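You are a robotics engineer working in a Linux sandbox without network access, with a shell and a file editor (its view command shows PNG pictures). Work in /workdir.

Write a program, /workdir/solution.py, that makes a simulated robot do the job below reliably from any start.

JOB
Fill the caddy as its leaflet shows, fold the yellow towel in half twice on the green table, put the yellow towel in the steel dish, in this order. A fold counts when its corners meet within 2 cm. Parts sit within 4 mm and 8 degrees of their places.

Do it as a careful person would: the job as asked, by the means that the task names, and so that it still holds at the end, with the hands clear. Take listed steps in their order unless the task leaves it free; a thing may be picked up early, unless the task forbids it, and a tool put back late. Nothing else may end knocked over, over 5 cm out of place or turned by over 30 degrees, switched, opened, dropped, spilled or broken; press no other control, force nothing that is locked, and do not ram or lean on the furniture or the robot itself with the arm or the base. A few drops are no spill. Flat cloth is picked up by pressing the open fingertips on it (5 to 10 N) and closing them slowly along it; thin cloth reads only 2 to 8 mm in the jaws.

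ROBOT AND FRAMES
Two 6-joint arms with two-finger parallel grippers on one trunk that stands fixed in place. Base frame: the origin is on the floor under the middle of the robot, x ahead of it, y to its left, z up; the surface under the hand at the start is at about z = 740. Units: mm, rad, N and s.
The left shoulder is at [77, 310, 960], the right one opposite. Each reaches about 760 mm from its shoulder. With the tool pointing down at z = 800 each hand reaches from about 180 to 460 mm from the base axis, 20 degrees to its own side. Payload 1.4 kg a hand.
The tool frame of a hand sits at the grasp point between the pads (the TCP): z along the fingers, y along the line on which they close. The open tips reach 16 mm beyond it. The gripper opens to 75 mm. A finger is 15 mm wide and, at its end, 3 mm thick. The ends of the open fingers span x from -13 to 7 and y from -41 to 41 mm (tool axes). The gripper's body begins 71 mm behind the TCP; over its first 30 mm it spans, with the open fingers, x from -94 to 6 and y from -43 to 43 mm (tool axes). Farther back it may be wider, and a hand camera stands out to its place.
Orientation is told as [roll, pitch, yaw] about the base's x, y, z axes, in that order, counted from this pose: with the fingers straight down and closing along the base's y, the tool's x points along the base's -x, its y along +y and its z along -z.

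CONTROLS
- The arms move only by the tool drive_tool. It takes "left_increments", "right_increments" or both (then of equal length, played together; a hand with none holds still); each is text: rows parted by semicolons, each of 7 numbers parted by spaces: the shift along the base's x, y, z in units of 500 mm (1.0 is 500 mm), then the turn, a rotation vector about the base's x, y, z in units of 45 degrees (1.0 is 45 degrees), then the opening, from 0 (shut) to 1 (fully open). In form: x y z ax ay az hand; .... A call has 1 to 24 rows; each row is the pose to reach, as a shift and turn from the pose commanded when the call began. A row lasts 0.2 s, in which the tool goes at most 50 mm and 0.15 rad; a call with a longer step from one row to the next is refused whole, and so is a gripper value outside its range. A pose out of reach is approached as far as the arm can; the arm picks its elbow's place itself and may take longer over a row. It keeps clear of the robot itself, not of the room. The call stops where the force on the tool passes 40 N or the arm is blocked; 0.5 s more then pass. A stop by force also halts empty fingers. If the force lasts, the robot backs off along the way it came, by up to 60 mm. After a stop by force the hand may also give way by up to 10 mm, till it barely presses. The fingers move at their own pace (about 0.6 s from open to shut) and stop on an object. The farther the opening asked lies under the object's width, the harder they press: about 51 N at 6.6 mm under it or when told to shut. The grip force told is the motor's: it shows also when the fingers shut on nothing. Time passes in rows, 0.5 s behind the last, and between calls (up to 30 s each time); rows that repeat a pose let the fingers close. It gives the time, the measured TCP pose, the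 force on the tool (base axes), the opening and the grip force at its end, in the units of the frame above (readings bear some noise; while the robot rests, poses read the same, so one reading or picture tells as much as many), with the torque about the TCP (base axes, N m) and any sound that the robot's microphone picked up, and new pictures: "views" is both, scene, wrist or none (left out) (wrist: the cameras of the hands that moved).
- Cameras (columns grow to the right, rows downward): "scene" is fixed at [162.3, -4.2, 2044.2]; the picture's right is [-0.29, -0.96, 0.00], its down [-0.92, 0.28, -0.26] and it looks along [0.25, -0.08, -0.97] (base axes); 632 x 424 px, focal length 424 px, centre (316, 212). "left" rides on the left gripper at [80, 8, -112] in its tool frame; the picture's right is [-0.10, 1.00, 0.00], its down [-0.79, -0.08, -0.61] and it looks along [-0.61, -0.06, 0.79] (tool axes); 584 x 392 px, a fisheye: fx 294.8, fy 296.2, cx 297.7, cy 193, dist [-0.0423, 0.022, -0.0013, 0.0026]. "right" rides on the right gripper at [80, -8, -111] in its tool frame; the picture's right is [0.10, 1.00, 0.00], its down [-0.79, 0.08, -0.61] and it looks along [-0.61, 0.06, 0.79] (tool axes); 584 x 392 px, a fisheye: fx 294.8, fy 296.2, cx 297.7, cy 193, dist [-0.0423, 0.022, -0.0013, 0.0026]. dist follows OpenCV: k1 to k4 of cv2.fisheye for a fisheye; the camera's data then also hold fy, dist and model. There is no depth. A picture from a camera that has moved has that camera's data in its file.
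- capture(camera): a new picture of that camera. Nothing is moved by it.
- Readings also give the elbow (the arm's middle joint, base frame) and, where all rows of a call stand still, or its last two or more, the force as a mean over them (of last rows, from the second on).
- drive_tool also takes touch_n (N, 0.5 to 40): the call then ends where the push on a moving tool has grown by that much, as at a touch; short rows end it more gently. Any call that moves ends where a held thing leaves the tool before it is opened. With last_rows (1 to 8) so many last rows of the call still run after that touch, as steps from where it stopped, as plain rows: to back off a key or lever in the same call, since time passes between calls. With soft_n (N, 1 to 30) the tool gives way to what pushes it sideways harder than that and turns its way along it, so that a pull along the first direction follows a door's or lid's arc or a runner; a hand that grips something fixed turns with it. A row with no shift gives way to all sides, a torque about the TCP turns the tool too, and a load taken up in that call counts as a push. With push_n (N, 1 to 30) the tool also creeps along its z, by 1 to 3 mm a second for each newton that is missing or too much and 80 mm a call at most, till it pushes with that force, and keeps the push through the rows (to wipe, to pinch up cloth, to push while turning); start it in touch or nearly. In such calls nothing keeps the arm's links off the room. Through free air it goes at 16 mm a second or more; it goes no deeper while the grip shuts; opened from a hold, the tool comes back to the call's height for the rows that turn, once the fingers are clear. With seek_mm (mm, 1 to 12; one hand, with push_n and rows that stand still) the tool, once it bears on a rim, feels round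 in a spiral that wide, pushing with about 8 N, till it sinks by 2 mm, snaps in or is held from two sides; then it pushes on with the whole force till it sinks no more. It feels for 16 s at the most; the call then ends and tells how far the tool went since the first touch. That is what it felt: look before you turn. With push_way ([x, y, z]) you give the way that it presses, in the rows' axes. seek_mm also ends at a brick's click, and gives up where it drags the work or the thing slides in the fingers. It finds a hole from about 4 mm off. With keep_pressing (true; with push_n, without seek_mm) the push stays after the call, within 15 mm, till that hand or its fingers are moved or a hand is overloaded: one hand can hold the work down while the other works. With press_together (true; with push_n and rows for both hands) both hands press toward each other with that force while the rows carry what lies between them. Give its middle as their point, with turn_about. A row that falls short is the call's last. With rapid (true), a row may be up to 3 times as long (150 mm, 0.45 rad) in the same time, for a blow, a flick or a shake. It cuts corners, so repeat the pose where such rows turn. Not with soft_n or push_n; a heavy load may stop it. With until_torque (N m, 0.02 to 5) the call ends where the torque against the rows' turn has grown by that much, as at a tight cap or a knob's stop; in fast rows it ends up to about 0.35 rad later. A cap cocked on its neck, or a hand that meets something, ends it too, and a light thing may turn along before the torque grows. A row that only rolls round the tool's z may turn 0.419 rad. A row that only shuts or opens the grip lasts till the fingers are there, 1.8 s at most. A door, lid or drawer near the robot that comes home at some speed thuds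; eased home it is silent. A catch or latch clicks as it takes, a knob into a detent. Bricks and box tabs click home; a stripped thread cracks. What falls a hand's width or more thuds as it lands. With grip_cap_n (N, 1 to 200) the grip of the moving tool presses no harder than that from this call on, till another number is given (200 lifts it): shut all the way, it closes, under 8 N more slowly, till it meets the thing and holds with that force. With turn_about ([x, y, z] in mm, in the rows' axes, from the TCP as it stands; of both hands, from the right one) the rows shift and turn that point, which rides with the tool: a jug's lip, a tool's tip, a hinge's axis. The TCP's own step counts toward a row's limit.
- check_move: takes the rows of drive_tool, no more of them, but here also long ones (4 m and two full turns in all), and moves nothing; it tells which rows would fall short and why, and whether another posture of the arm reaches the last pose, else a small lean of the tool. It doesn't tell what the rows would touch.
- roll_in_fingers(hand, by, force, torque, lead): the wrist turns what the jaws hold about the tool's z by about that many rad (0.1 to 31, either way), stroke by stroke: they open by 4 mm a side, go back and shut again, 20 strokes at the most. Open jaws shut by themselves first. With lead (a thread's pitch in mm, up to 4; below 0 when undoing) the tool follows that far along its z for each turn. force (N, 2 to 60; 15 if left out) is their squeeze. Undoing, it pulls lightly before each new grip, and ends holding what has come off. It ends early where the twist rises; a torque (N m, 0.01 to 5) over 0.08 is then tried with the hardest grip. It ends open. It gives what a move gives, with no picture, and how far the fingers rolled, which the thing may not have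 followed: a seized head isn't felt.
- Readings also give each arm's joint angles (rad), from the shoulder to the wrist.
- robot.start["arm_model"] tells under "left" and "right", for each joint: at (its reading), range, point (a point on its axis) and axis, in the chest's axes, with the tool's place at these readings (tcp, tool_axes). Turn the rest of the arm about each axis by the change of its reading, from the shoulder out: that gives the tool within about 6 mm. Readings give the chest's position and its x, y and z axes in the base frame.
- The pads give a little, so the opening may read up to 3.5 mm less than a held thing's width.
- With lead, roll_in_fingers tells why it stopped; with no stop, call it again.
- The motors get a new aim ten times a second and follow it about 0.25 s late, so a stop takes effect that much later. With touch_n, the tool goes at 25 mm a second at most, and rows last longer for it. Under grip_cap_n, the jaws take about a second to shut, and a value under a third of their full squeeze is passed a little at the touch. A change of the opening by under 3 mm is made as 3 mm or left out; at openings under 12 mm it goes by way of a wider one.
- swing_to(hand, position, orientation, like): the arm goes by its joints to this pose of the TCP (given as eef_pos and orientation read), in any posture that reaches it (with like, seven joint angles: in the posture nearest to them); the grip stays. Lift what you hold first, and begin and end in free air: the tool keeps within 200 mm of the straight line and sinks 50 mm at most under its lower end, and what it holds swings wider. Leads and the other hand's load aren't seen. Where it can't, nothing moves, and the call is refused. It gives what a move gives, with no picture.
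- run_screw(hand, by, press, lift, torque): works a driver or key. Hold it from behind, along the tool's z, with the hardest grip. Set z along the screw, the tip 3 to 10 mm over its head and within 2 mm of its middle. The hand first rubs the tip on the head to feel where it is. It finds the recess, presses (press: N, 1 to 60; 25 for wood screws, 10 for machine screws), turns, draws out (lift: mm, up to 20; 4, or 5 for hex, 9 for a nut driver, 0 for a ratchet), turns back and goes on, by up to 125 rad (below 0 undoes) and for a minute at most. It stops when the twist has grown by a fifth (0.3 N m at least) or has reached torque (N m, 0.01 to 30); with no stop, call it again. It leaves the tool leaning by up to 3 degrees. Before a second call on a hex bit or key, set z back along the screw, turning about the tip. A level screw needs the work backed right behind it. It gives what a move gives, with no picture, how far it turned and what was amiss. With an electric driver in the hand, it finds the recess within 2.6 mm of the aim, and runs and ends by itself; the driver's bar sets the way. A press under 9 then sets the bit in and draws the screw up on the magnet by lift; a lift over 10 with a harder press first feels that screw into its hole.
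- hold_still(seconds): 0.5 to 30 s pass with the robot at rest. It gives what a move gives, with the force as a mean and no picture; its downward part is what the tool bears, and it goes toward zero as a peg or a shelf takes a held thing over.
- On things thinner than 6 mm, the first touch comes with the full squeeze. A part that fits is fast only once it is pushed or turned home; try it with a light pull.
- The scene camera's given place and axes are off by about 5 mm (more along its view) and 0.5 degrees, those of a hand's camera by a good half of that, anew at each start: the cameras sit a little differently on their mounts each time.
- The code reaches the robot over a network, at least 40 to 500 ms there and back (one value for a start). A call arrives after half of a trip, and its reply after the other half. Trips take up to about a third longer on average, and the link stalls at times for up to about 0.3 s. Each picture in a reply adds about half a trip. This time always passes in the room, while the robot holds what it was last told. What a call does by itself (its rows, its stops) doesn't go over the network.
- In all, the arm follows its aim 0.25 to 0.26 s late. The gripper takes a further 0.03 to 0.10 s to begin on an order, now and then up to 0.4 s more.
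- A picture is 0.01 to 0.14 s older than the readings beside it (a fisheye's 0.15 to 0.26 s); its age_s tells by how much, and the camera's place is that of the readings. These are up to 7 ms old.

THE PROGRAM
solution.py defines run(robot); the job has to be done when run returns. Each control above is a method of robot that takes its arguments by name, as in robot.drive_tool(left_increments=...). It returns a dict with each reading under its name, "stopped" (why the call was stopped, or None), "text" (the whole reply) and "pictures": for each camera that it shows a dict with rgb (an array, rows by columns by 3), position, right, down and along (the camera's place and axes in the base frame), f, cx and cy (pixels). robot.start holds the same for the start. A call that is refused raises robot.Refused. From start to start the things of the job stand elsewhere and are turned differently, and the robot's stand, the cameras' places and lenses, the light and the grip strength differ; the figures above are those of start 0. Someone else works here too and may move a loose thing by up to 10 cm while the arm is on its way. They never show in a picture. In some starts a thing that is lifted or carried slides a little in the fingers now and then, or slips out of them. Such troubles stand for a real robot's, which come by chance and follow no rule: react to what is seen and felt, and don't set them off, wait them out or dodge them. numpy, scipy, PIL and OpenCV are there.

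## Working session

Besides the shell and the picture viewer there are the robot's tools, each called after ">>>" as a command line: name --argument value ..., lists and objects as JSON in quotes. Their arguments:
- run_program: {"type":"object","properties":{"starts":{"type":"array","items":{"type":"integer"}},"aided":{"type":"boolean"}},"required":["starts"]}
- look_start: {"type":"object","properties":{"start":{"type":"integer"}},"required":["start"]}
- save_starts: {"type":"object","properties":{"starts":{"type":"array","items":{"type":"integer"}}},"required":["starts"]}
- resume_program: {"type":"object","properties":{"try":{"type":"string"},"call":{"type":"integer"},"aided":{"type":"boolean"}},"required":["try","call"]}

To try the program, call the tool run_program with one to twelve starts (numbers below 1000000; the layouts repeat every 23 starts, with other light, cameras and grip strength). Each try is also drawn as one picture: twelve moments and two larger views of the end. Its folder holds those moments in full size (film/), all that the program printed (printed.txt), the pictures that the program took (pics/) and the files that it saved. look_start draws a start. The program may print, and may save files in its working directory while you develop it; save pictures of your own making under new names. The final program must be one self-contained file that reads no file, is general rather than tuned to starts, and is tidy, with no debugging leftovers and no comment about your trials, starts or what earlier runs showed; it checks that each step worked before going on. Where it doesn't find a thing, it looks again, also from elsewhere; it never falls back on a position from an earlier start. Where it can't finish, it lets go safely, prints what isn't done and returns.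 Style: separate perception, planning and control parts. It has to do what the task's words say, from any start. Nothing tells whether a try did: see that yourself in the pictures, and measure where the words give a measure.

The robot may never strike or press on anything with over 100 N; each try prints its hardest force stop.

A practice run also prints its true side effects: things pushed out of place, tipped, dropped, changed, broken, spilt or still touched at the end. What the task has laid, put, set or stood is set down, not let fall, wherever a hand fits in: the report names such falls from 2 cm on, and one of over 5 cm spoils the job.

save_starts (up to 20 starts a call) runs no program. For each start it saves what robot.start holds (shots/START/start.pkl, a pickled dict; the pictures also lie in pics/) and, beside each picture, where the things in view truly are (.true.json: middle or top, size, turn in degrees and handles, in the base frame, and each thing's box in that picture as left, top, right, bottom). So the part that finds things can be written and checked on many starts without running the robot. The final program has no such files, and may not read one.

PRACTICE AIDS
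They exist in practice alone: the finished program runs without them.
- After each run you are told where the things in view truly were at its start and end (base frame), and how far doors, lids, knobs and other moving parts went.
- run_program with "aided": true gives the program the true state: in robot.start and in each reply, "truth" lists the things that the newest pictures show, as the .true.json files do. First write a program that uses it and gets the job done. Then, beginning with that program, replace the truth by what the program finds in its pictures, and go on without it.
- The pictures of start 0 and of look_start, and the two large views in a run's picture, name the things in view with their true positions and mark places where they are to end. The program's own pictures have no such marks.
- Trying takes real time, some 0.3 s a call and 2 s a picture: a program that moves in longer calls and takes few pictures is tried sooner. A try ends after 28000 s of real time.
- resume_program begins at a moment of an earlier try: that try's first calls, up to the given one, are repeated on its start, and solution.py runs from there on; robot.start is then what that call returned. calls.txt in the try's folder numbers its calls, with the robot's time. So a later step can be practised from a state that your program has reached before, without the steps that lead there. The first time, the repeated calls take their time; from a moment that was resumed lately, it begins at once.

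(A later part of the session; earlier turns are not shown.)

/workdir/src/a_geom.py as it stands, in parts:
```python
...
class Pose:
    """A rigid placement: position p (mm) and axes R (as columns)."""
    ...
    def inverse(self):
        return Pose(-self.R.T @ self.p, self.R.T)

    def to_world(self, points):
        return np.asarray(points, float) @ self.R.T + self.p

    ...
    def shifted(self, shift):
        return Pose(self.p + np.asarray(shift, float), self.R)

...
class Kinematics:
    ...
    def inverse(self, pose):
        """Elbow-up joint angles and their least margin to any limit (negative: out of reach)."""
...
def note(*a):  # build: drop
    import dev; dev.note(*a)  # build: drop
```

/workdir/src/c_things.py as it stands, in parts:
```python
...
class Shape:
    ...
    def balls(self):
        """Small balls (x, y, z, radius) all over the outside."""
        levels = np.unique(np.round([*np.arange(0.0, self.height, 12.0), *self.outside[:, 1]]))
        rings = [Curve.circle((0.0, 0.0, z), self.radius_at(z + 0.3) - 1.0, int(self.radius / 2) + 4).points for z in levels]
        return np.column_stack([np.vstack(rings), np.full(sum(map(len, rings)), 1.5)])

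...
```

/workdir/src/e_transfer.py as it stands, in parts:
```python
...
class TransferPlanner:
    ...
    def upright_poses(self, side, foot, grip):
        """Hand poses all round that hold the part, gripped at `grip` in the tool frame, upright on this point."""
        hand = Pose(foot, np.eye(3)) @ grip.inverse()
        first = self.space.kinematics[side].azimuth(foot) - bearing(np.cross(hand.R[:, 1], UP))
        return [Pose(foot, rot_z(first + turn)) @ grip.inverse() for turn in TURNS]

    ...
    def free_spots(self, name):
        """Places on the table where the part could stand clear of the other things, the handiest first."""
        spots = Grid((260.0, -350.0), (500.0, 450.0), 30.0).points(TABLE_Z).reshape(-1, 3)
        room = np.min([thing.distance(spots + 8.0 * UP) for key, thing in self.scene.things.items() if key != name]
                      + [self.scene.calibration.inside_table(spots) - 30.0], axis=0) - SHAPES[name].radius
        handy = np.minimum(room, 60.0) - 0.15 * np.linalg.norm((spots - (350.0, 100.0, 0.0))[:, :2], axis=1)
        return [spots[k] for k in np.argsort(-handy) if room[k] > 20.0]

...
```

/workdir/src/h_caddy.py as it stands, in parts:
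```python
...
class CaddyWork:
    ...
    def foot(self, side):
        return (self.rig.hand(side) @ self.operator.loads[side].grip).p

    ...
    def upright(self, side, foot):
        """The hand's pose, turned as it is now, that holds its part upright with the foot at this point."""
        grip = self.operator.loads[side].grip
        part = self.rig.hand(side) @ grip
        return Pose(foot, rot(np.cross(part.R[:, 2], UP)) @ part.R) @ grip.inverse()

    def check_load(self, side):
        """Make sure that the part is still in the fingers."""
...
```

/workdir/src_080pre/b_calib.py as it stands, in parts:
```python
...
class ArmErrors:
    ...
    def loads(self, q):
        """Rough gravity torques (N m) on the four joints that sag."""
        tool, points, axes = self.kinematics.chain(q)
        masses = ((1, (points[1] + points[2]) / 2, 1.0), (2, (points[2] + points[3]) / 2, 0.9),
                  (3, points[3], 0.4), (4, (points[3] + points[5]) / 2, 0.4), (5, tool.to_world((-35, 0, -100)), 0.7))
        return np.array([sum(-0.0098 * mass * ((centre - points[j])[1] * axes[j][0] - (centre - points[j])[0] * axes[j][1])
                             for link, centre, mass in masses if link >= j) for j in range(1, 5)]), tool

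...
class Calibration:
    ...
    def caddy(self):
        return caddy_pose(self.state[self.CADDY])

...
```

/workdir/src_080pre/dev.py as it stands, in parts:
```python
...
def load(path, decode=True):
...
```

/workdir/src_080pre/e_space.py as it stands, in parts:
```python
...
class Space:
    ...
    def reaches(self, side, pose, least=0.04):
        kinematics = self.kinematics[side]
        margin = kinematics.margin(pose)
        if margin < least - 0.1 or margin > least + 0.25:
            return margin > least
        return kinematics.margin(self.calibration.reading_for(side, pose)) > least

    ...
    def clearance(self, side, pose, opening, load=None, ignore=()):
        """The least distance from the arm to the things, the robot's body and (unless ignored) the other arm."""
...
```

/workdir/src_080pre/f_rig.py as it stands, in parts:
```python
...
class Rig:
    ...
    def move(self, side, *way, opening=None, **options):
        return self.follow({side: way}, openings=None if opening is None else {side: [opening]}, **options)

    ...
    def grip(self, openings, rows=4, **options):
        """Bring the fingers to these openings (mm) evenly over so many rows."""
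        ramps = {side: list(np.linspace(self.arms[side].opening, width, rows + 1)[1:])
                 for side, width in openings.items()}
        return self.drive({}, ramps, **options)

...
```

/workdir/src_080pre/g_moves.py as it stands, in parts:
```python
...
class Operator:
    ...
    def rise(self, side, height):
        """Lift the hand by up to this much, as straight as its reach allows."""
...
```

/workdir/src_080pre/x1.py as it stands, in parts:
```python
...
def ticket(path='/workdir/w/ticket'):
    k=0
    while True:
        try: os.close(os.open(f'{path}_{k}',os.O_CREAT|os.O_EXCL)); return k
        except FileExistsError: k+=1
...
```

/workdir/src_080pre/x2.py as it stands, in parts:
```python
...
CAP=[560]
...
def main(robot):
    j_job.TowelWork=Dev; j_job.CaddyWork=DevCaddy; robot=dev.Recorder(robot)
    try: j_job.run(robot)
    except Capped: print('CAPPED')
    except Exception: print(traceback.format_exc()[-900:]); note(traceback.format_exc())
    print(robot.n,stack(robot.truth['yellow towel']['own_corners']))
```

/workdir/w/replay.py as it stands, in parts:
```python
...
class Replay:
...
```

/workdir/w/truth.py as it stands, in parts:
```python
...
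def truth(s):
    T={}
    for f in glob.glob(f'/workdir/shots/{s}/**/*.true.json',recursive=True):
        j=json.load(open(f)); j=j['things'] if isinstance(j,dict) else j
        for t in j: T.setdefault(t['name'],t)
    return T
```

```bash
cd /workdir; cat > src/x17.py <<'EOF'
"""dev-only: batch with deliberate drops"""
from x2 import *
import x2
VICTIMS={0:'flask',1:'oil',2:'bowl',3:'brush',4:'talc'}
class DropCaddy(DevCaddy):
    victim=None
    def put(s,side,name):
        if name==s.victim:
            s.victim=None; op=s.operator; load=op.loads[side]
            if name=='talc':
                spot=op.calibration.caddy.to_world((84.,30.,0.)); goal=s.upright(side,spot)
                goal=min(s.planner.upright_poses(side,spot,load.grip),key=lambda P:-min(s.space.clearance(side,P,50.,ignore=('caddy','arm')),10)+100*(not s.space.reaches(side,P.shifted(50*UP),.1)))
                op.go(side,goal.shifted(15*UP),lift=30.); s.rig.move(side,goal.shifted(2*UP),step=5.)
            else:
                goal=None
                for spot in s.planner.free_spots(name)[:30]:
                    for P in s.planner.upright_poses(side,spot+12*UP,load.grip)[14:6:-1]:
                        for a in ((1.0,-1.0) if name=='bowl' else (.7,-.7)):
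                            piv=Pose(spot+12*UP,np.eye(3)); G=Pose(piv.p+8*UP*(name=='bowl'),rot(a*P.R[:,1]))@piv.inverse()@P
                            if goal is None and s.space.reaches(side,G,.15) and s.space.reaches(side,G.shifted(60*UP),.1) and s.space.clearance(side,G,75.,load.balls(),ignore=('arm',))>12: goal=G
                    if goal: break
                if goal is None: note('NO DROP'); return super().put(side,name)
                op.rise(side,50.); op.go(side,goal.shifted(40*UP)); s.rig.move(side,goal,step=12.)
            s.rig.grip({side:75.},2); op.rise(side,70.); note('DROPPED',name,s.foot(side))
            s.check_load(side)
        if s.rig.robot.n>340: raise Exception('caddy too long')
        return super().put(side,name)
    def locate(s,name,surveys):
        super().locate(name,surveys if s.rig.robot.n<200 else 0)
        t=s.scene.things.get(name); note('located',name,name not in s.scene.lost,t and (t.pose.to_world(t.shape.height/2*UP),t.pose.R[:,2]*10),[{k:v for k,v in th.items() if k not in('box','name')} for k,th in s.rig.robot.truth.items() if name in k.split()[-1:]+k.split()[:1] and not (name=='bowl' and 'lid' in k)])
def go(robot):
    DropCaddy.victim=VICTIMS.get(ticket()); x2.DevCaddy=DropCaddy; main(robot)
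EOF
rm -f w/ticket_*; rm -rf src_082; cp -r src src_082; cat > solution.py <<'EOF'
import sys; sys.path.insert(0,'/workdir/src_082')
from x17 import *
CAP[0]=720
def run(robot): go(robot)
EOF
cat > w/t33.py <<'EOF'
# replay the caddy part of an old run with the new code, to catch slips of the pen
import sys,os; sys.path.insert(0,'/workdir/w'); os.makedirs('/tmp/rp',exist_ok=True); os.chdir('/tmp/rp')
from replay import *
from x17 import *
import j_job
if os.path.exists('dbg.txt'): os.remove('dbg.txt')
R=Replay(sys.argv[1]); j_job.TowelWork=Dev
try: j_job.run(R)
except End as e: print('END',e)
EOF
python w/t33.py 076_start71; tail -5 /tmp/rp/dbg.txt | cut -c1-200; python w/t33.py 076_start74; tail -22 /tmp/rp/dbg.txt | cut -c1-200; python -m pyflakes src/[a-j]_*.py 2>&1 | grep -v "may be undefined\|import \*" | head
```

```text
round 168 0 
round 191 0 
END 227: drive_tool vs logged hold_still
215 sight left (array([ 5.3, -1.3,  0.1]), 1.8)
221 pinch left 40.0 6.0 tilt 39.9 width 3.1
221 widths [(3.1, False), (4.6, False)]
226 taut 331.5 67.44
226 lay 278.0 [290. -70. 743.] (np.float64(390.0), 10.0)
Trying again: things have been moved near the bowl.
Trying again: the bowl has slipped out of the fingers.
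Trying again: the left hand has not arrived.
END 45: drive_tool vs logged hold_still
20 == bowl left 7 24.8
24 sight bowl 0.87 [292.4 302.3 740.3] [325.3 258.3 740. ] True
24 TROUBLE things have been moved near the bowl
25 == bowl right 49 45.3
30 sight bowl 0.79 [289.3 301.1 741.4] [292.4 302.3 740.3] None
33 gripped bowl 57.0 [ 0.8 -0.   1.1]
35   grip 1.0 0.66 [ 0.4  0.   0.2 -0.   0.4 -0. ] None
35   grip 3.0 0.74 [ 1.1  0.1  0.2 -0.   0.4 -0. ] None
35   grip 8.0 0.61 [ 1.   0.   2.6  0.1  5.  -0. ] None
35 place bowl 0.0 69.66 18.0
36 cut stopped in row 10 (right hand): the held thing left the tool; the commanded pose is now the measured one []
36 TROUBLE the bowl has slipped out of the fingers
38 renew right [-1.   0.6 -0.   0.1  0.4  0.2]
39 renewed right [ 0.3  0.3 -0.4  0.   0.2  0.2] None
42 match bowl 0.59 0.39 [360.4 179.5 740. ] [-0. -0. 10.]
42 match bowl 0.43 0.39 [363. 178. 740.] [-0.  0. 10.]
42 match bowl 0.42 0.42 [357.2 178.7 740. ] [-0. -0. 10.]
42 match bowl 0.69 0.96 [344.4 176.8 764. ] [-0. -0. 10.]
42 match bowl 0.74 0.49 [382.1 176.9 785.9] [-9.7 -0.   2.4]
42 == bowl left 7 85.7
44 TROUBLE the left hand has not arrived
python3.13: No module named pyflakes
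```

>>> run_program --starts '[82,83,84,85,86,87,88,89,90,91,92,93]' --aided true

```text
start 82: the program ran to its end; ended at 1000 s after 529 calls; force stops 0; side effects: none; picture: runs/082_start82/film.png
truly, at the start (base frame, mm): wooden caddy middle [295.0, 181.0, 752.0], turned -94.0 degrees; lather bowl middle [329.0, 352.0, 761.0], turned -151.0 degrees; lather brush middle [489.0, 254.0, 785.0], turned 48.0 degrees; wax stick middle [431.0, 132.0, 768.0], turned 171.0 degrees; aftershave flask middle [526.0, 118.0, 785.0], turned 8.0 degrees; talc shaker middle [429.0, 282.0, 777.0], turned -20.0 degrees; beard oil middle [303.0, -117.0, 772.0], turned 2.0 degrees; soap cake middle [393.0, -43.0, 753.0], turned -17.0 degrees; bowl lid middle [444.0, 361.0, 753.0], turned -124.0 degrees; yellow towel middle [359.0, -212.0, 760.0], its own corners [[375.0, -128.0, 743.0], [247.0, -209.0, 765.0], [309.0, -368.0, 743.0], [474.0, -216.0, 743.0]], 35% lying open; green table top [510.0, -150.0, 740.0], turned -90.0 degrees; steel dish top [345.0, -535.0, 744.0], turned -90.0 degrees; steel dish middle [345.0, -535.0, 755.0], turned -90.0 degrees; caddy leaflet middle [718.0, 181.0, 873.0], turned -98.0 degrees
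truly, at the end (base frame, mm): wooden caddy middle [301.0, 258.0, 752.0], turned -91.0 degrees; lather bowl middle [290.0, 324.0, 768.0], turned -172.0 degrees; lather brush middle [321.0, 260.0, 792.0], turned -14.0 degrees; wax stick middle [270.0, 263.0, 775.0], turned 169.0 degrees; aftershave flask middle [317.0, 214.0, 792.0], turned -17.0 degrees; talc shaker middle [283.0, 171.0, 784.0], turned -60.0 degrees; beard oil middle [265.0, 219.0, 779.0], turned 25.0 degrees; bowl lid middle [290.0, 324.0, 796.0], turned -144.0 degrees; yellow towel middle [341.0, -532.0, 757.0], its own corners [[430.0, -471.0, 766.0], [432.0, -455.0, 751.0], [434.0, -477.0, 753.0], [430.0, -459.0, 747.0]], 26% lying open; green table top [510.0, -150.0, 740.0], turned -90.0 degrees; steel dish top [345.0, -535.0, 744.0], turned -90.0 degrees; steel dish middle [345.0, -535.0, 755.0], turned -90.0 degrees
round 170 0 
round 187 0 
round 209 0 
round 230 0 
round 270 0 
round 311 0 
round 366 1 pairs [312,41,743][-7,-9,12] [349,-233,743][2,4,12]
round 412 2 four 3120[344,-229,743] [8,-23,5] [1,3,6] [11,-11,19] max 27
round 427 2 four 1320[357,-259,743] [-6,19,0] [-5,20,6] [6,8,23] max 21
round 456 2 four 1320[488,-336,743] [1,23,0] [3,22,6] [7,9,24] max 23
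round 480 2 four 3120[448,-478,747] [-1,-1,5] [1,20,6] [4,18,19] max 21
round 495 2 four 3120[443,-462,747] [-1,-3,5] [1,20,6] [3,14,19] max 23
round 509 2 four 3120[441,-441,747] [-2,-4,4] [-4,18,6] [-1,12,19] max 22
round 519 2 four 3120[430,-459,747] [-2,-4,4] [-4,18,6] [0,12,19] max 22
Done.
529 four 3120[430,-459,747] [2,4,4] [4,-18,6] [0,-12,19] max 22

start 83: the program ran to its end; ended at 1343 s after 774 calls; force stops 0; side effects: none; picture: runs/082_start83/film.png
truly, at the start (base frame, mm): wooden caddy middle [201.0, -19.0, 752.0], turned 96.0 degrees; lather bowl middle [320.0, 158.0, 761.0], turned 25.0 degrees; lather brush middle [344.0, 312.0, 785.0], turned -39.0 degrees; wax stick middle [240.0, 292.0, 768.0], turned -128.0 degrees; aftershave flask middle [471.0, 215.0, 785.0], turned 92.0 degrees; talc shaker middle [400.0, 38.0, 777.0], turned 2.0 degrees; beard oil middle [481.0, 153.0, 772.0], turned -158.0 degrees; soap cake middle [487.0, 40.0, 753.0], turned 115.0 degrees; bowl lid middle [471.0, 341.0, 753.0], turned -55.0 degrees; yellow towel middle [356.0, -201.0, 762.0], its own corners [[370.0, -135.0, 743.0], [262.0, -251.0, 749.0], [379.0, -366.0, 743.0], [443.0, -157.0, 743.0]], 31% lying open; green table top [460.0, -150.0, 740.0], turned -90.0 degrees; steel dish top [295.0, -535.0, 744.0], turned -90.0 degrees; label feeder middle [341.0, 830.0, 777.0], turned -90.0 degrees
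truly, at the end (base frame, mm): wooden caddy middle [228.0, 264.0, 752.0], turned 94.0 degrees; aftershave flask middle [206.0, 308.0, 792.0], turned 28.0 degrees; talc shaker middle [237.0, 353.0, 784.0], turned -11.0 degrees; beard oil middle [258.0, 308.0, 779.0], turned 155.0 degrees; yellow towel middle [289.0, -545.0, 757.0], its own corners [[365.0, -473.0, 747.0], [363.0, -470.0, 752.0], [372.0, -458.0, 755.0], [377.0, -470.0, 766.0]], 28% lying open; green table top [460.0, -150.0, 740.0], turned -90.0 degrees; steel dish top [295.0, -536.0, 744.0], turned -90.0 degrees; steel dish middle [295.0, -536.0, 755.0], turned -90.0 degrees
Trying again: the soap is not where it was.
Trying again: the brush has slipped out of the fingers.
round 204 0 
round 233 0 
Trying again: the right hand does not get hold of the towel's corner.
round 284 0 
Trying again: the left hand cannot get at the towel.
round 302 0 
round 322 0 
Trying again: the left hand cannot get at the towel.
round 343 0 
round 383 0 
round 419 0 
Trying again: the hands cannot carry the towel there.
round 455 0 
round 478 0 
round 517 0 
round 567 1 pairs [246,68,743][-2,-18,13] [267,-205,743][4,-8,12]
round 602 0 
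round 662 1 pairs [267,84,746][-5,-12,5] [286,-193,745][-1,-1,7]
round 709 2 four 0123[284,-185,743] [-1,-3,6] [1,-9,15] [-2,2,24] max 11
round 728 2 four 0123[284,-189,743] [0,-4,6] [-3,-11,10] [-5,-3,21] max 11
round 761 2 four 0123[365,-473,747] [2,-3,5] [-7,-15,8] [-12,-3,19] max 17
Done.
774 four 0123[365,-473,747] [-2,3,5] [7,15,8] [12,3,19] max 17

start 84: the program ran to its end; ended at 1280 s after 731 calls; force stops 0; side effects: none; picture: runs/082_start84/film.png
truly, at the start (base frame, mm): wooden caddy middle [374.0, 254.0, 752.0], turned -79.0 degrees; lather bowl middle [343.0, 448.0, 761.0], turned 41.0 degrees; lather brush middle [421.0, 66.0, 785.0], turned 125.0 degrees; wax stick middle [521.0, 258.0, 768.0], turned 171.0 degrees; aftershave flask middle [526.0, 46.0, 785.0], turned -23.0 degrees; talc shaker middle [635.0, 168.0, 777.0], turned -42.0 degrees; beard oil middle [582.0, 418.0, 772.0], turned -24.0 degrees; soap cake middle [613.0, 253.0, 753.0], turned 76.0 degrees; bowl lid middle [502.0, 383.0, 753.0], turned 168.0 degrees; yellow towel middle [436.0, -116.0, 759.0], its own corners [[441.0, -46.0, 743.0], [350.0, -175.0, 748.0], [481.0, -281.0, 743.0], [525.0, -75.0, 743.0]], 34% lying open; green table top [560.0, -100.0, 740.0], turned -90.0 degrees; steel dish top [395.0, -485.0, 744.0], turned -90.0 degrees
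truly, at the end (base frame, mm): wooden caddy middle [374.0, 254.0, 752.0], turned -79.0 degrees; lather bowl middle [308.0, 146.0, 767.0], turned 83.0 degrees; lather brush middle [432.0, 131.0, 756.0], turned -78.0 degrees; wax stick middle [521.0, 258.0, 768.0], turned 171.0 degrees; aftershave flask middle [461.0, 86.0, 758.0], turned 97.0 degrees; talc shaker middle [635.0, 168.0, 777.0], turned -42.0 degrees; beard oil middle [582.0, 418.0, 772.0], turned -24.0 degrees; soap cake middle [613.0, 253.0, 753.0], turned 76.0 degrees; bowl lid middle [502.0, 383.0, 753.0], turned 168.0 degrees; yellow towel middle [466.0, -117.0, 743.0], its own corners [[595.0, 83.0, 743.0], [236.0, -77.0, 743.0], [345.0, -323.0, 743.0], [697.0, -166.0, 752.0]], 99% lying open; green table top [560.0, -100.0, 740.0], turned -90.0 degrees; steel dish middle [395.0, -485.0, 755.0], turned -90.0 degrees
Trying again: the bowl has slipped out of the fingers.
Trying again: the bowl is not where it was.
Trying again: the bowl cannot be found.
Trying again: the bowl cannot be found.
Trying again: the bowl cannot be found.
Trying again: no hand can take the bowl.
Trying again: the bowl cannot be found.
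CADDY FAILED the bowl does not get into the caddy
round 212 0 
round 236 0 
round 276 0 
round 320 0 
round 347 0 
round 375 0 
round 418 0 
round 447 0 
Trying again: the left hand cannot get at the towel.
round 471 0 
Trying again: the left hand has no free way.
round 496 0 
round 525 0 
round 553 0 
round 602 0 
round 654 0 
round 703 0 
CAPPED
731 pairs [595,83,743][-359,-160,0] [345,-323,743][352,157,9]

start 85: the program ran to its end; ended at 1163 s after 727 calls; force stops 0; side effects: none; picture: runs/082_start85/film.png
truly, at the start (base frame, mm): wooden caddy middle [343.0, 300.0, 752.0], turned -99.0 degrees; lather bowl middle [453.0, 485.0, 761.0], turned 120.0 degrees; lather brush middle [513.0, 222.0, 785.0], turned -112.0 degrees; wax stick middle [617.0, 62.0, 768.0], turned 41.0 degrees; aftershave flask middle [581.0, 125.0, 785.0], turned 159.0 degrees; talc shaker middle [538.0, 483.0, 777.0], turned -149.0 degrees; beard oil middle [621.0, 320.0, 772.0], turned 56.0 degrees; soap cake middle [485.0, 286.0, 753.0], turned 12.0 degrees; bowl lid middle [476.0, 384.0, 753.0], turned -8.0 degrees; yellow towel middle [498.0, -118.0, 758.0], its own corners [[487.0, -35.0, 759.0], [389.0, -146.0, 749.0], [490.0, -291.0, 743.0], [566.0, -112.0, 745.0]], 37% lying open; green table top [610.0, -50.0, 740.0], turned -90.0 degrees; steel dish top [445.0, -435.0, 744.0], turned -90.0 degrees; steel dish middle [445.0, -435.0, 755.0], turned -90.0 degrees
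truly, at the end (base frame, mm): wooden caddy middle [343.0, 300.0, 752.0], turned -99.0 degrees; lather brush middle [363.0, 302.0, 792.0], turned -57.0 degrees; wax stick middle [313.0, 308.0, 775.0], turned 81.0 degrees; aftershave flask middle [353.0, 255.0, 792.0], turned 168.0 degrees; talc shaker middle [313.0, 217.0, 784.0], turned 172.0 degrees; beard oil middle [302.0, 265.0, 779.0], turned 105.0 degrees; bowl lid middle [341.0, 368.0, 796.0], turned -6.0 degrees; yellow towel middle [591.0, -21.0, 753.0], its own corners [[687.0, 77.0, 749.0], [604.0, 80.0, 749.0], [461.0, 12.0, 750.0], [728.0, -171.0, 745.0]], 47% lying open; green table top [610.0, -50.0, 740.0], turned -90.0 degrees; steel dish top [445.0, -436.0, 744.0], turned -90.0 degrees; steel dish middle [445.0, -436.0, 755.0], turned -90.0 degrees; caddy leaflet middle [791.0, 212.0, 873.0], turned -93.0 degrees
Trying again: the wax is not where it was.
Trying again: the flask does not go into its seat.
round 203 0 
round 226 0 
round 249 0 
round 291 0 
round 339 0 
round 397 1 pairs [329,69,743][-13,-11,2] [334,-204,743][2,-1,14]
round 448 2 four 3210[331,-198,743] [0,-2,5] [-3,-12,12] [14,5,21] max 24
round 463 2 four 3210[334,-209,743] [1,-4,5] [-11,-9,11] [5,6,23] max 22
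round 481 2 four 3210[337,-221,743] [2,-3,4] [-15,-9,9] [-1,6,24] max 21
round 495 2 four 3210[339,-229,743] [2,-3,5] [-16,-12,8] [-6,3,24] max 20
round 527 2 four 3210[497,-335,747] [3,1,5] [-18,0,8] [-15,25,21] max 31
round 542 2 four 3210[492,-335,746] [3,2,5] [-17,0,9] [-12,16,36] max 21
round 554 2 four 3120[492,-335,747] [-17,0,1] [2,2,5] [-19,18,24] max 26
round 567 2 four 1320[509,-335,747] [15,1,0] [17,3,5] [-4,20,22] max 27
round 580 2 four 1320[509,-335,747] [15,1,0] [17,3,5] [-4,20,22] max 27
round 597 2 four 3120[490,-335,746] [-16,0,1] [2,2,5] [-18,13,25] max 23
round 614 2 four 3210[488,-334,746] [2,1,5] [-20,1,6] [-16,13,38] max 22
round 632 2 four 3210[482,-334,746] [2,0,6] [-22,1,8] [-16,10,47] max 24
round 657 1 pairs [548,-149,743][-8,18,6] [499,114,743][5,16,9]
round 710 0 
Trying again: the right hand does not get hold of the towel's corner.
CAPPED
727 pairs [687,77,749][-83,3,0] [728,-171,745][-267,183,5]

start 86: the program ran to its end; ended at 1180 s after 672 calls; force stops 0; side effects: none; picture: runs/082_start86/film.png
truly, at the start (base frame, mm): wooden caddy middle [381.0, -35.0, 752.0], turned -87.0 degrees; lather bowl middle [511.0, 116.0, 761.0], turned -164.0 degrees; lather brush middle [507.0, 44.0, 785.0], turned 5.0 degrees; wax stick middle [591.0, 170.0, 768.0], turned 122.0 degrees; aftershave flask middle [585.0, 37.0, 785.0], turned -54.0 degrees; talc shaker middle [350.0, 304.0, 777.0], turned 86.0 degrees; beard oil middle [383.0, 142.0, 772.0], turned 6.0 degrees; soap cake middle [489.0, -97.0, 753.0], turned -133.0 degrees; bowl lid middle [558.0, 279.0, 753.0], turned -129.0 degrees; yellow towel middle [474.0, -293.0, 758.0], its own corners [[482.0, -204.0, 749.0], [371.0, -317.0, 748.0],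 [458.0, -457.0, 743.0], [583.0, -288.0, 743.0]], 34% lying open; green table top [560.0, -250.0, 740.0], turned -90.0 degrees; steel dish top [395.0, -635.0, 744.0], turned -90.0 degrees; label feeder middle [441.0, 730.0, 777.0], turned -90.0 degrees
truly, at the end (base frame, mm): wooden caddy middle [383.0, 203.0, 752.0], turned -91.0 degrees; lather brush middle [402.0, 207.0, 792.0], turned -13.0 degrees; wax stick middle [352.0, 208.0, 775.0], turned 82.0 degrees; aftershave flask middle [400.0, 160.0, 792.0], turned -65.0 degrees; talc shaker middle [365.0, 116.0, 784.0], turned 32.0 degrees; beard oil middle [349.0, 162.0, 779.0], turned -25.0 degrees; bowl lid middle [371.0, 270.0, 796.0], turned -174.0 degrees; yellow towel middle [390.0, -620.0, 756.0], its own corners [[472.0, -536.0, 767.0], [449.0, -531.0, 765.0], [451.0, -531.0, 752.0], [452.0, -532.0, 747.0]], 28% lying open; green table top [560.0, -250.0, 740.0], turned -90.0 degrees; steel dish top [395.0, -634.0, 744.0], turned -90.0 degrees; steel dish middle [395.0, -634.0, 755.0], turned -90.0 degrees; label feeder middle [441.0, 730.0, 777.0], turned -90.0 degrees
truly, parts that move: mailer right inner wall turns from 90 (shut) to 0 (open) degrees: -0 at the start, -0 to -0 on the way, -0 at the end; mailer right wall top turns from 90 (shut) to 0 (open) degrees: -0 at the start, -0 to -0 on the way, -0 at the end
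Trying again: the talc has slipped out of the fingers.
round 205 0 
round 229 0 
round 255 0 
round 303 0 
round 333 0 
round 372 0 
round 446 1 pairs [294,15,743][-3,-13,12] [311,-260,743][0,-3,9]
round 493 2 four 3210[308,-257,743] [0,-2,5] [4,-9,8] [2,5,18] max 14
round 508 2 four 3210[312,-266,743] [1,-3,5] [1,-10,9] [-4,3,19] max 14
round 522 2 four 3210[315,-273,743] [2,-3,5] [-1,-13,7] [-6,0,18] max 14
round 557 2 four 3210[471,-552,747] [-2,2,5] [-6,-10,8] [-14,21,16] max 31
round 572 2 four 3201[468,-533,748] [0,0,6] [-17,15,20] [-4,-8,28] max 26
round 587 2 four 3210[466,-532,747] [-1,0,5] [-2,0,11] [-18,16,21] max 24
round 602 2 four 3210[464,-533,747] [0,-1,5] [-2,-1,12] [-15,4,32] max 16
round 611 2 four 3210[460,-537,747] [-1,0,5] [-5,-5,9] [-17,9,22] max 19
round 625 2 four 3210[459,-542,786] [1,-2,9] [-2,-9,10] [-10,1,45] max 13
round 637 2 four 3201[454,-532,747] [1,0,6] [-23,10,19] [-3,-5,29] max 26
round 647 2 four 3201[454,-532,747] [2,0,6] [-23,11,18] [-3,-4,28] max 27
round 665 2 four 3210[452,-532,747] [1,-1,5] [3,-1,18] [-20,5,20] max 24
Done.
672 four 3210[452,-532,747] [-1,1,5] [-3,1,18] [20,-4,20] max 24

start 87: the program ran to its end; ended at 1363 s after 743 calls; force stops 0; side effects: none; picture: runs/082_start87/film.png
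truly, at the start (base frame, mm): wooden caddy middle [363.0, 275.0, 752.0], turned -94.0 degrees; lather bowl middle [385.0, 475.0, 761.0], turned -1.0 degrees; lather brush middle [382.0, 99.0, 785.0], turned -61.0 degrees; wax stick middle [587.0, 254.0, 768.0], turned -68.0 degrees; aftershave flask middle [584.0, 382.0, 785.0], turned -60.0 degrees; talc shaker middle [459.0, 381.0, 777.0], turned -14.0 degrees; beard oil middle [489.0, 189.0, 772.0], turned 61.0 degrees; soap cake middle [456.0, 113.0, 753.0], turned -165.0 degrees; bowl lid middle [554.0, 477.0, 753.0], turned -31.0 degrees; yellow towel middle [507.0, -69.0, 760.0], its own corners [[478.0, 16.0, 743.0], [418.0, -129.0, 748.0], [547.0, -230.0, 743.0], [587.0, -39.0, 743.0]], 33% lying open; green table top [560.0, -50.0, 740.0], turned -90.0 degrees; steel dish top [395.0, -435.0, 744.0], turned -90.0 degrees; steel dish middle [395.0, -435.0, 755.0], turned -90.0 degrees
truly, at the end (base frame, mm): wooden caddy middle [363.0, 275.0, 752.0], turned -94.0 degrees; lather bowl middle [378.0, 450.0, 767.0], turned -4.0 degrees; lather brush middle [378.0, 101.0, 785.0], turned -63.0 degrees; wax stick middle [587.0, 254.0, 768.0], turned -68.0 degrees; aftershave flask middle [584.0, 382.0, 785.0], turned -60.0 degrees; talc shaker middle [459.0, 381.0, 777.0], turned -14.0 degrees; beard oil middle [489.0, 189.0, 772.0], turned 61.0 degrees; soap cake middle [462.0, 128.0, 753.0], turned -170.0 degrees; bowl lid middle [554.0, 477.0, 753.0], turned -31.0 degrees; yellow towel middle [399.0, -110.0, 747.0], its own corners [[290.0, 11.0, 750.0], [296.0, 20.0, 749.0], [319.0, -254.0, 743.0], [313.0, -254.0, 748.0]], 51% lying open; green table top [560.0, -50.0, 740.0], turned -90.0 degrees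; steel dish middle [395.0, -435.0, 755.0], turned -90.0 degrees
Trying again: the bowl has slipped out of the fingers.
Trying again: the bowl cannot be found.
Trying again: no hand can take the bowl.
Trying again: the bowl cannot be found.
Trying again: no hand can take the bowl.
Trying again: no hand can take the bowl.
Trying again: the bowl cannot be found.
CADDY FAILED the bowl does not get into the caddy
round 220 0 
round 243 0 
round 280 0 
round 334 0 
round 362 0 
round 405 0 
round 435 0 
round 480 0 
round 525 0 
round 554 0 
round 605 0 
round 631 0 
round 662 0 
round 690 0 
CAPPED
743 pairs [296,20,749][-6,-9,1] [319,-254,743][-6,0,5]

start 88: the program ran to its end; ended at 1309 s after 742 calls; force stops 0; side effects: none; picture: runs/082_start88/film.png
truly, at the start (base frame, mm): wooden caddy middle [301.0, 267.0, 752.0], turned -77.0 degrees; lather bowl middle [355.0, 507.0, 761.0], turned 136.0 degrees; lather brush middle [576.0, 233.0, 785.0], turned -72.0 degrees; wax stick middle [585.0, 124.0, 768.0], turned 155.0 degrees; aftershave flask middle [536.0, 348.0, 785.0], turned 148.0 degrees; talc shaker middle [577.0, 468.0, 777.0], turned -25.0 degrees; beard oil middle [578.0, 66.0, 772.0], turned 171.0 degrees; soap cake middle [460.0, 545.0, 753.0], turned -145.0 degrees; bowl lid middle [452.0, 357.0, 753.0], turned 177.0 degrees; yellow towel middle [523.0, -22.0, 758.0], its own corners [[524.0, 49.0, 743.0], [438.0, -87.0, 748.0], [570.0, -183.0, 743.0], [609.0, 14.0, 743.0]], 35% lying open; green table top [560.0, 0.0, 740.0], turned -90.0 degrees; steel dish top [395.0, -385.0, 744.0], turned -90.0 degrees; steel dish middle [395.0, -385.0, 755.0], turned -90.0 degrees
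truly, at the end (base frame, mm): wooden caddy middle [301.0, 266.0, 752.0], turned -77.0 degrees; lather bowl middle [274.0, 327.0, 768.0], turned 108.0 degrees; lather brush middle [319.0, 276.0, 792.0], turned -84.0 degrees; wax stick middle [271.0, 265.0, 775.0], turned 104.0 degrees; aftershave flask middle [326.0, 228.0, 792.0], turned 112.0 degrees; talc shaker middle [304.0, 179.0, 784.0], turned -84.0 degrees; beard oil middle [275.0, 220.0, 779.0], turned 130.0 degrees; yellow towel middle [541.0, -142.0, 748.0], its own corners [[729.0, -11.0, 743.0], [593.0, -265.0, 743.0], [343.0, -224.0, 743.0], [457.0, 44.0, 743.0]], 76% lying open; green table top [560.0, 0.0, 740.0], turned -90.0 degrees; steel dish top [394.0, -389.0, 744.0], turned -90.0 degrees; caddy leaflet middle [748.0, 293.0, 873.0], turned -92.0 degrees; steel dish middle [394.0, -389.0, 755.0], turned -90.0 degrees
round 156 0 
round 171 0 
round 208 0 
round 248 0 
round 275 0 
Trying again: the hem's other corner does not lie free.
round 301 0 
round 341 0 
round 397 1 pairs [293,68,743][-2,-13,12] [312,-209,745][1,-2,8]
round 444 2 four 3210[312,-210,743] [1,-3,5] [6,-7,9] [2,8,19] max 16
round 460 2 four 3210[318,-223,743] [2,-4,5] [-2,-6,10] [-8,9,20] max 16
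round 475 2 four 3210[321,-230,743] [4,-7,3] [-3,-9,8] [-11,6,20] max 19
round 507 2 four 3210[470,-294,747] [0,3,6] [-12,10,9] [-19,37,20] max 41
round 521 2 four 3210[464,-287,747] [1,1,6] [-11,1,9] [-17,20,18] max 27
round 530 2 four 3210[458,-298,747] [0,1,6] [-11,2,9] [-19,22,18] max 29
round 545 2 four 3210[452,-287,747] [1,1,6] [-11,0,8] [-19,16,19] max 25
round 555 2 four 3210[448,-290,747] [0,1,6] [-12,0,9] [-21,18,18] max 27
round 569 2 four 3210[448,-287,747] [2,0,7] [-11,15,48] [-7,20,86] max 22
round 578 2 four 3201[437,-289,747] [2,0,6] [-30,14,17] [-9,-2,22] max 35
round 613 1 pairs [509,-157,743][-6,21,0] [452,108,743][-17,18,7]
round 649 0 
round 674 0 
round 695 0 
CAPPED
742 pairs [729,-11,743][-136,-254,0] [343,-224,743][114,268,0]

start 89: the program ran to its end; ended at 828 s after 496 calls; force stops 0; side effects: none; picture: runs/082_start89/film.png
truly, at the start (base frame, mm): wooden caddy middle [281.0, 131.0, 752.0], turned -91.0 degrees; lather bowl middle [632.0, 151.0, 761.0], turned 4.0 degrees; lather brush middle [424.0, -7.0, 785.0], turned -164.0 degrees; wax stick middle [628.0, -31.0, 768.0], turned 149.0 degrees; aftershave flask middle [424.0, 231.0, 785.0], turned -164.0 degrees; talc shaker middle [607.0, 38.0, 777.0], turned -172.0 degrees; beard oil middle [349.0, 280.0, 772.0], turned -171.0 degrees; soap cake middle [468.0, 95.0, 753.0], turned 67.0 degrees; bowl lid middle [627.0, 366.0, 753.0], turned -85.0 degrees; yellow towel middle [418.0, -132.0, 758.0], its own corners [[415.0, -70.0, 743.0], [340.0, -211.0, 749.0], [490.0, -287.0, 743.0], [500.0, -80.0, 743.0]], 35% lying open; green table top [560.0, -150.0, 740.0], turned -90.0 degrees; steel dish top [395.0, -535.0, 744.0], turned -90.0 degrees
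truly, at the end (base frame, mm): wooden caddy middle [287.0, 261.0, 752.0], turned -91.0 degrees; lather brush middle [308.0, 264.0, 792.0], turned -173.0 degrees; wax stick middle [258.0, 265.0, 775.0], turned -154.0 degrees; aftershave flask middle [304.0, 218.0, 792.0], turned 163.0 degrees; talc shaker middle [270.0, 174.0, 784.0], turned 147.0 degrees; beard oil middle [252.0, 220.0, 779.0], turned 142.0 degrees; bowl lid middle [275.0, 328.0, 796.0], turned -164.0 degrees; yellow towel middle [385.0, -522.0, 756.0], its own corners [[480.0, -452.0, 766.0], [468.0, -438.0, 762.0], [457.0, -444.0, 753.0], [456.0, -443.0, 747.0]], 28% lying open; green table top [560.0, -150.0, 740.0], turned -90.0 degrees; steel dish top [394.0, -539.0, 744.0], turned -90.0 degrees; steel dish middle [394.0, -539.0, 755.0], turned -90.0 degrees
round 167 0 
round 190 0 
round 215 0 
Trying again: the left hand was stopped on its way.
round 238 0 
round 294 1 pairs [336,73,743][-2,-12,17] [346,-204,743][1,1,15]
round 343 2 four 3210[342,-203,743] [0,-1,6] [0,-14,9] [2,0,27] max 14
round 361 2 four 3210[344,-211,743] [0,1,5] [-3,-12,7] [-1,1,24] max 13
round 376 2 four 3210[345,-216,743] [0,2,5] [-3,-12,7] [-2,0,23] max 14
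round 408 2 four 3210[482,-477,747] [-3,4,4] [-14,-7,5] [-14,10,20] max 17
round 423 2 four 3120[480,-483,790] [-13,-4,6] [-3,-1,12] [-11,5,42] max 14
round 437 2 four 3120[483,-457,790] [-17,-1,6] [-4,0,8] [-14,4,43] max 17
round 447 2 four 3210[462,-449,747] [-3,-1,5] [-17,-8,7] [-24,9,20] max 26
round 464 2 four 3210[460,-436,759] [1,0,9] [-12,-13,14] [-23,5,23] max 25
round 474 2 four 3210[457,-443,747] [0,1,6] [-11,-7,24] [-23,7,24] max 24
round 489 2 four 3210[456,-443,747] [-1,1,6] [-12,-5,15] [-24,8,19] max 26
Done.
496 four 3210[456,-443,747] [1,-1,6] [12,5,15] [24,-9,19] max 26

start 90: the program ran to its end; ended at 896 s after 461 calls; force stops 0; side effects: none; picture: runs/082_start90/film.png
truly, at the start (base frame, mm): wooden caddy middle [292.0, 138.0, 752.0], turned -81.0 degrees; lather bowl middle [388.0, 316.0, 761.0], turned 86.0 degrees; lather brush middle [448.0, 121.0, 785.0], turned 49.0 degrees; wax stick middle [407.0, 28.0, 768.0], turned 94.0 degrees; aftershave flask middle [590.0, 125.0, 785.0], turned 165.0 degrees; talc shaker middle [536.0, 60.0, 777.0], turned -19.0 degrees; beard oil middle [608.0, 265.0, 772.0], turned -174.0 degrees; soap cake middle [510.0, 186.0, 753.0], turned -7.0 degrees; bowl lid middle [531.0, 268.0, 753.0], turned -59.0 degrees; yellow towel middle [463.0, -144.0, 759.0], its own corners [[495.0, -80.0, 743.0], [361.0, -169.0, 752.0], [439.0, -304.0, 743.0], [578.0, -139.0, 745.0]], 33% lying open; green table top [560.0, -150.0, 740.0], turned -90.0 degrees; steel dish top [395.0, -535.0, 744.0], turned -90.0 degrees; steel dish middle [395.0, -535.0, 755.0], turned -90.0 degrees
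truly, at the end (base frame, mm): wooden caddy middle [299.0, 262.0, 752.0], turned -90.0 degrees; lather brush middle [320.0, 265.0, 792.0], turned 17.0 degrees; wax stick middle [269.0, 265.0, 775.0], turned 107.0 degrees; aftershave flask middle [317.0, 219.0, 792.0], turned 81.0 degrees; talc shaker middle [283.0, 176.0, 784.0], turned -64.0 degrees; beard oil middle [265.0, 221.0, 779.0], turned 103.0 degrees; bowl lid middle [287.0, 328.0, 796.0], turned -90.0 degrees; yellow towel middle [387.0, -544.0, 757.0], its own corners [[497.0, -524.0, 771.0], [504.0, -511.0, 748.0], [495.0, -526.0, 752.0], [489.0, -523.0, 747.0]], 26% lying open; green table top [560.0, -150.0, 740.0], turned -90.0 degrees; steel dish top [395.0, -535.0, 744.0], turned -90.0 degrees; steel dish middle [395.0, -535.0, 755.0], turned -90.0 degrees; label feeder middle [441.0, 830.0, 777.0], turned -90.0 degrees
Trying again: the flask has slipped out of the fingers.
Trying again: the flask has slipped out of the fingers.
round 228 0 
round 248 0 
round 273 0 
round 328 1 pairs [315,81,743][-9,-10,15] [311,-195,743][0,-6,5]
round 378 2 four 3120[306,-189,743] [10,-27,1] [0,-4,5] [14,-8,30] max 28
round 393 2 four 1320[316,-229,743] [-8,24,0] [-8,18,5] [6,16,28] max 25
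round 406 2 four 1320[313,-228,743] [-6,24,0] [-7,19,5] [-2,15,25] max 25
round 420 2 four 1320[317,-239,743] [-7,23,0] [-8,17,5] [-2,15,25] max 24
round 451 2 four 3120[489,-523,747] [-15,-12,1] [-6,3,5] [-8,1,24] max 19
Done.
461 four 3120[489,-523,747] [15,12,1] [6,-3,5] [8,-1,24] max 19

start 91: the program ran to its end; ended at 1579 s after 824 calls; force stops 0; side effects: none; picture: runs/082_start91/film.png
truly, at the start (base frame, mm): wooden caddy middle [292.0, 184.0, 752.0], turned -94.0 degrees; lather bowl middle [426.0, 239.0, 761.0], turned -109.0 degrees; lather brush middle [295.0, 348.0, 785.0], turned 107.0 degrees; wax stick middle [540.0, 314.0, 768.0], turned -31.0 degrees; aftershave flask middle [548.0, 180.0, 785.0], turned 121.0 degrees; talc shaker middle [604.0, 252.0, 777.0], turned -4.0 degrees; beard oil middle [400.0, -28.0, 772.0], turned 95.0 degrees; soap cake middle [496.0, 65.0, 753.0], turned -105.0 degrees; bowl lid middle [519.0, 379.0, 753.0], turned 173.0 degrees; yellow towel middle [501.0, -202.0, 758.0], its own corners [[474.0, -119.0, 756.0], [400.0, -251.0, 749.0], [522.0, -372.0, 743.0], [581.0, -184.0, 743.0]], 38% lying open; green table top [560.0, -150.0, 740.0], turned -90.0 degrees; steel dish top [395.0, -535.0, 744.0], turned -90.0 degrees
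truly, at the end (base frame, mm): wooden caddy middle [297.0, 270.0, 752.0], turned -91.0 degrees; lather bowl middle [286.0, 336.0, 768.0], turned -109.0 degrees; lather brush middle [317.0, 275.0, 792.0], turned 29.0 degrees; wax stick middle [266.0, 275.0, 775.0], turned -57.0 degrees; aftershave flask middle [314.0, 227.0, 792.0], turned 90.0 degrees; talc shaker middle [279.0, 184.0, 784.0], turned -68.0 degrees; beard oil middle [262.0, 231.0, 779.0], turned 104.0 degrees; bowl lid middle [287.0, 336.0, 796.0], turned 155.0 degrees; yellow towel middle [415.0, -83.0, 755.0], its own corners [[465.0, 101.0, 743.0], [505.0, -172.0, 746.0], [512.0, -166.0, 758.0], [514.0, -149.0, 774.0]], 38% lying open; green table top [560.0, -150.0, 740.0], turned -90.0 degrees; steel dish top [395.0, -536.0, 744.0], turned -90.0 degrees; caddy leaflet middle [783.0, 132.0, 873.0], turned -83.0 degrees; label feeder middle [441.0, 830.0, 777.0], turned -90.0 degrees
Trying again: the soap has to be taken anew.
round 185 0 
round 208 0 
round 234 0 
round 288 1 pairs [304,75,743][-3,-7,11] [298,-201,743][3,2,13]
round 338 2 four 3210[303,-216,743] [2,1,6] [1,-6,11] [7,9,20] max 16
round 354 2 four 3210[305,-222,743] [2,1,6] [-1,-6,11] [4,3,22] max 10
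round 386 2 four 3210[489,-495,747] [0,2,6] [-12,1,10] [2,18,21] max 21
round 404 2 four 3210[483,-506,792] [-4,-2,8] [-16,-8,10] [-2,12,47] max 24
round 416 2 four 3210[490,-480,747] [-1,0,5] [-15,-2,9] [-12,22,21] max 26
round 434 2 four 3210[491,-456,747] [-1,0,6] [-14,-3,8] [-17,22,20] max 28
round 449 2 four 3210[489,-472,792] [-1,-5,4] [-14,-10,5] [-9,4,44] max 17
round 459 2 four 3210[466,-452,747] [4,-2,5] [-13,-6,7] [-18,16,19] max 28
round 477 2 four 3201[466,-433,768] [8,-4,6] [-20,7,11] [-10,-12,13] max 30
round 487 2 four 3210[460,-442,747] [6,0,5] [-12,-6,8] [-19,13,19] max 28
round 502 2 four 3210[455,-433,765] [11,-3,9] [-8,-13,16] [-18,4,17] max 30
round 517 2 four 3201[454,-437,763] [14,-6,18] [-14,-3,35] [1,-6,44] max 28
round 539 1 pairs [490,-105,743][-64,47,0] [460,127,743][-15,16,7]
round 576 0 
round 635 1 pairs [297,73,743][-5,-13,12] [299,-202,743][3,-5,10]
round 681 2 four 3210[297,-200,743] [2,-6,5] [0,-9,10] [1,6,23] max 15
round 697 2 four 3210[299,-212,743] [5,-6,4] [-3,-10,9] [-4,7,25] max 17
round 712 2 four 3210[302,-217,743] [6,-10,2] [-3,-15,7] [-6,1,23] max 16
round 743 2 four 3210[497,-481,747] [0,-3,5] [-12,-5,9] [-3,25,24] max 32
round 758 2 four 3210[496,-460,747] [-1,-2,5] [-13,-6,10] [-9,20,22] max 25
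round 773 2 four 3201[501,-436,747] [1,-1,18] [-11,16,23] [-12,-2,26] max 20
round 787 2 four 3210[500,-439,747] [1,-3,4] [-11,-3,10] [-10,12,28] max 19
round 801 2 four 3210[497,-435,747] [1,0,5] [-10,0,9] [-15,14,36] max 21
CAPPED
824 pairs [465,101,743][40,-273,3] [512,-166,758][2,17,16]

start 92: the program ran to its end; ended at 1242 s after 727 calls; force stops 0; side effects: none; picture: runs/082_start92/film.png
truly, at the start (base frame, mm): wooden caddy middle [334.0, 148.0, 752.0], turned -96.0 degrees; lather bowl middle [417.0, 372.0, 761.0], turned -16.0 degrees; lather brush middle [556.0, 194.0, 785.0], turned 5.0 degrees; wax stick middle [612.0, -77.0, 768.0], turned -128.0 degrees; aftershave flask middle [515.0, 263.0, 785.0], turned 12.0 degrees; talc shaker middle [639.0, 294.0, 777.0], turned -107.0 degrees; beard oil middle [645.0, 29.0, 772.0], turned 129.0 degrees; soap cake middle [424.0, -49.0, 753.0], turned 31.0 degrees; bowl lid middle [453.0, 175.0, 753.0], turned -81.0 degrees; yellow towel middle [457.0, -196.0, 761.0], its own corners [[446.0, -113.0, 746.0], [368.0, -255.0, 748.0], [489.0, -355.0, 743.0], [538.0, -161.0, 743.0]], 32% lying open; green table top [610.0, -150.0, 740.0], turned -90.0 degrees; steel dish top [445.0, -535.0, 744.0], turned -90.0 degrees
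truly, at the end (base frame, mm): wooden caddy middle [344.0, 260.0, 752.0], turned -91.0 degrees; lather bowl middle [333.0, 327.0, 768.0], turned -40.0 degrees; lather brush middle [363.0, 264.0, 792.0], turned -20.0 degrees; wax stick middle [314.0, 264.0, 775.0], turned -84.0 degrees; aftershave flask middle [360.0, 216.0, 792.0], turned -28.0 degrees; talc shaker middle [325.0, 174.0, 784.0], turned -143.0 degrees; beard oil middle [310.0, 221.0, 779.0], turned 60.0 degrees; bowl lid middle [333.0, 327.0, 796.0], turned -76.0 degrees; yellow towel middle [416.0, -87.0, 746.0], its own corners [[289.0, 30.0, 743.0], [295.0, 16.0, 754.0], [358.0, -241.0, 753.0], [348.0, -239.0, 743.0]], 52% lying open; green table top [610.0, -150.0, 740.0], turned -90.0 degrees; steel dish top [445.0, -536.0, 744.0], turned -90.0 degrees; steel dish middle [445.0, -536.0, 755.0], turned -90.0 degrees
round 173 0 
round 191 0 
round 214 0 
round 250 0 
round 293 0 
round 367 1 pairs [313,91,743][-12,-15,4] [303,-186,743][1,-1,8]
round 413 2 four 3210[300,-180,743] [0,-3,5] [-1,-18,15] [6,-3,29] max 18
round 429 2 four 3210[301,-191,743] [1,-3,5] [0,-16,15] [5,-4,25] max 16
round 443 2 four 3210[303,-198,743] [1,-1,5] [-2,-16,12] [3,-3,22] max 16
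round 477 2 four 3210[553,-487,747] [-2,1,5] [-14,-10,12] [0,6,22] max 22
round 487 2 four 3210[546,-492,747] [-2,1,5] [-14,-10,12] [0,6,21] max 22
round 500 2 four 3210[544,-495,747] [-2,0,5] [-14,-11,12] [0,5,20] max 22
round 518 2 four 3210[554,-469,747] [9,27,52] [1,14,54] [20,29,91] max 36
round 528 2 four 3210[539,-481,747] [0,-8,4] [-14,-11,9] [-8,7,20] max 20
round 546 2 four 3210[544,-459,747] [2,-6,4] [-14,-8,9] [-11,9,21] max 20
round 561 2 four 3210[552,-437,747] [2,-2,11] [-7,22,51] [3,28,87] max 30
round 582 1 pairs [544,-134,743][-5,19,3] [443,112,744][-14,23,7]
Trying again: the right hand does not get hold of the towel's corner.
round 631 1 pairs [540,-126,743][-19,11,1] [446,111,744][-15,22,7]
round 668 0 
CAPPED
727 pairs [289,30,743][6,-14,11] [348,-239,743][10,-2,10]

start 93: the program ran to its end; ended at 1316 s after 734 calls; force stops 0; side effects: none; picture: runs/082_start93/film.png
truly, at the start (base frame, mm): wooden caddy middle [309.0, 180.0, 752.0], turned -78.0 degrees; lather bowl middle [487.0, 249.0, 761.0], turned 110.0 degrees; lather brush middle [465.0, -29.0, 785.0], turned 94.0 degrees; wax stick middle [561.0, 193.0, 768.0], turned 100.0 degrees; aftershave flask middle [567.0, 126.0, 785.0], turned -138.0 degrees; talc shaker middle [569.0, -48.0, 777.0], turned -23.0 degrees; beard oil middle [420.0, 159.0, 772.0], turned 154.0 degrees; soap cake middle [384.0, -2.0, 753.0], turned -22.0 degrees; bowl lid middle [522.0, 345.0, 753.0], turned 145.0 degrees; yellow towel middle [526.0, -230.0, 760.0], its own corners [[513.0, -151.0, 743.0], [453.0, -301.0, 745.0], [591.0, -372.0, 743.0], [607.0, -180.0, 743.0]], 30% lying open; green table top [560.0, -200.0, 740.0], turned -90.0 degrees; steel dish top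 [395.0, -585.0, 744.0], turned -90.0 degrees; label feeder middle [441.0, 780.0, 777.0], turned -90.0 degrees
truly, at the end (base frame, mm): wooden caddy middle [306.0, 256.0, 752.0], turned -87.0 degrees; lather bowl middle [290.0, 321.0, 768.0], turned 94.0 degrees; lather brush middle [325.0, 262.0, 792.0], turned 102.0 degrees; wax stick middle [276.0, 259.0, 775.0], turned 75.0 degrees; aftershave flask middle [326.0, 214.0, 792.0], turned -158.0 degrees; talc shaker middle [296.0, 168.0, 784.0], turned -1.0 degrees; beard oil middle [274.0, 214.0, 779.0], turned 129.0 degrees; bowl lid middle [290.0, 321.0, 796.0], turned 117.0 degrees; yellow towel middle [436.0, -61.0, 749.0], its own corners [[435.0, -232.0, 761.0], [458.0, 126.0, 772.0], [318.0, 121.0, 743.0], [363.0, -268.0, 743.0]], 59% lying open; green table top [560.0, -200.0, 740.0], turned -90.0 degrees; steel dish top [395.0, -585.0, 744.0], turned -90.0 degrees; steel dish middle [395.0, -585.0, 755.0], turned -90.0 degrees; label feeder middle [441.0, 780.0, 777.0], turned -90.0 degrees
round 174 0 
round 191 0 
round 213 0 
round 249 0 
round 275 0 
round 316 0 
round 360 0 
round 405 0 
round 446 0 
round 494 0 
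round 537 0 
round 565 0 
round 592 0 
round 636 0 
round 684 0 
round 711 0 
CAPPED
734 pairs [318,121,743][45,-389,0] [435,-232,761][23,358,11]
```

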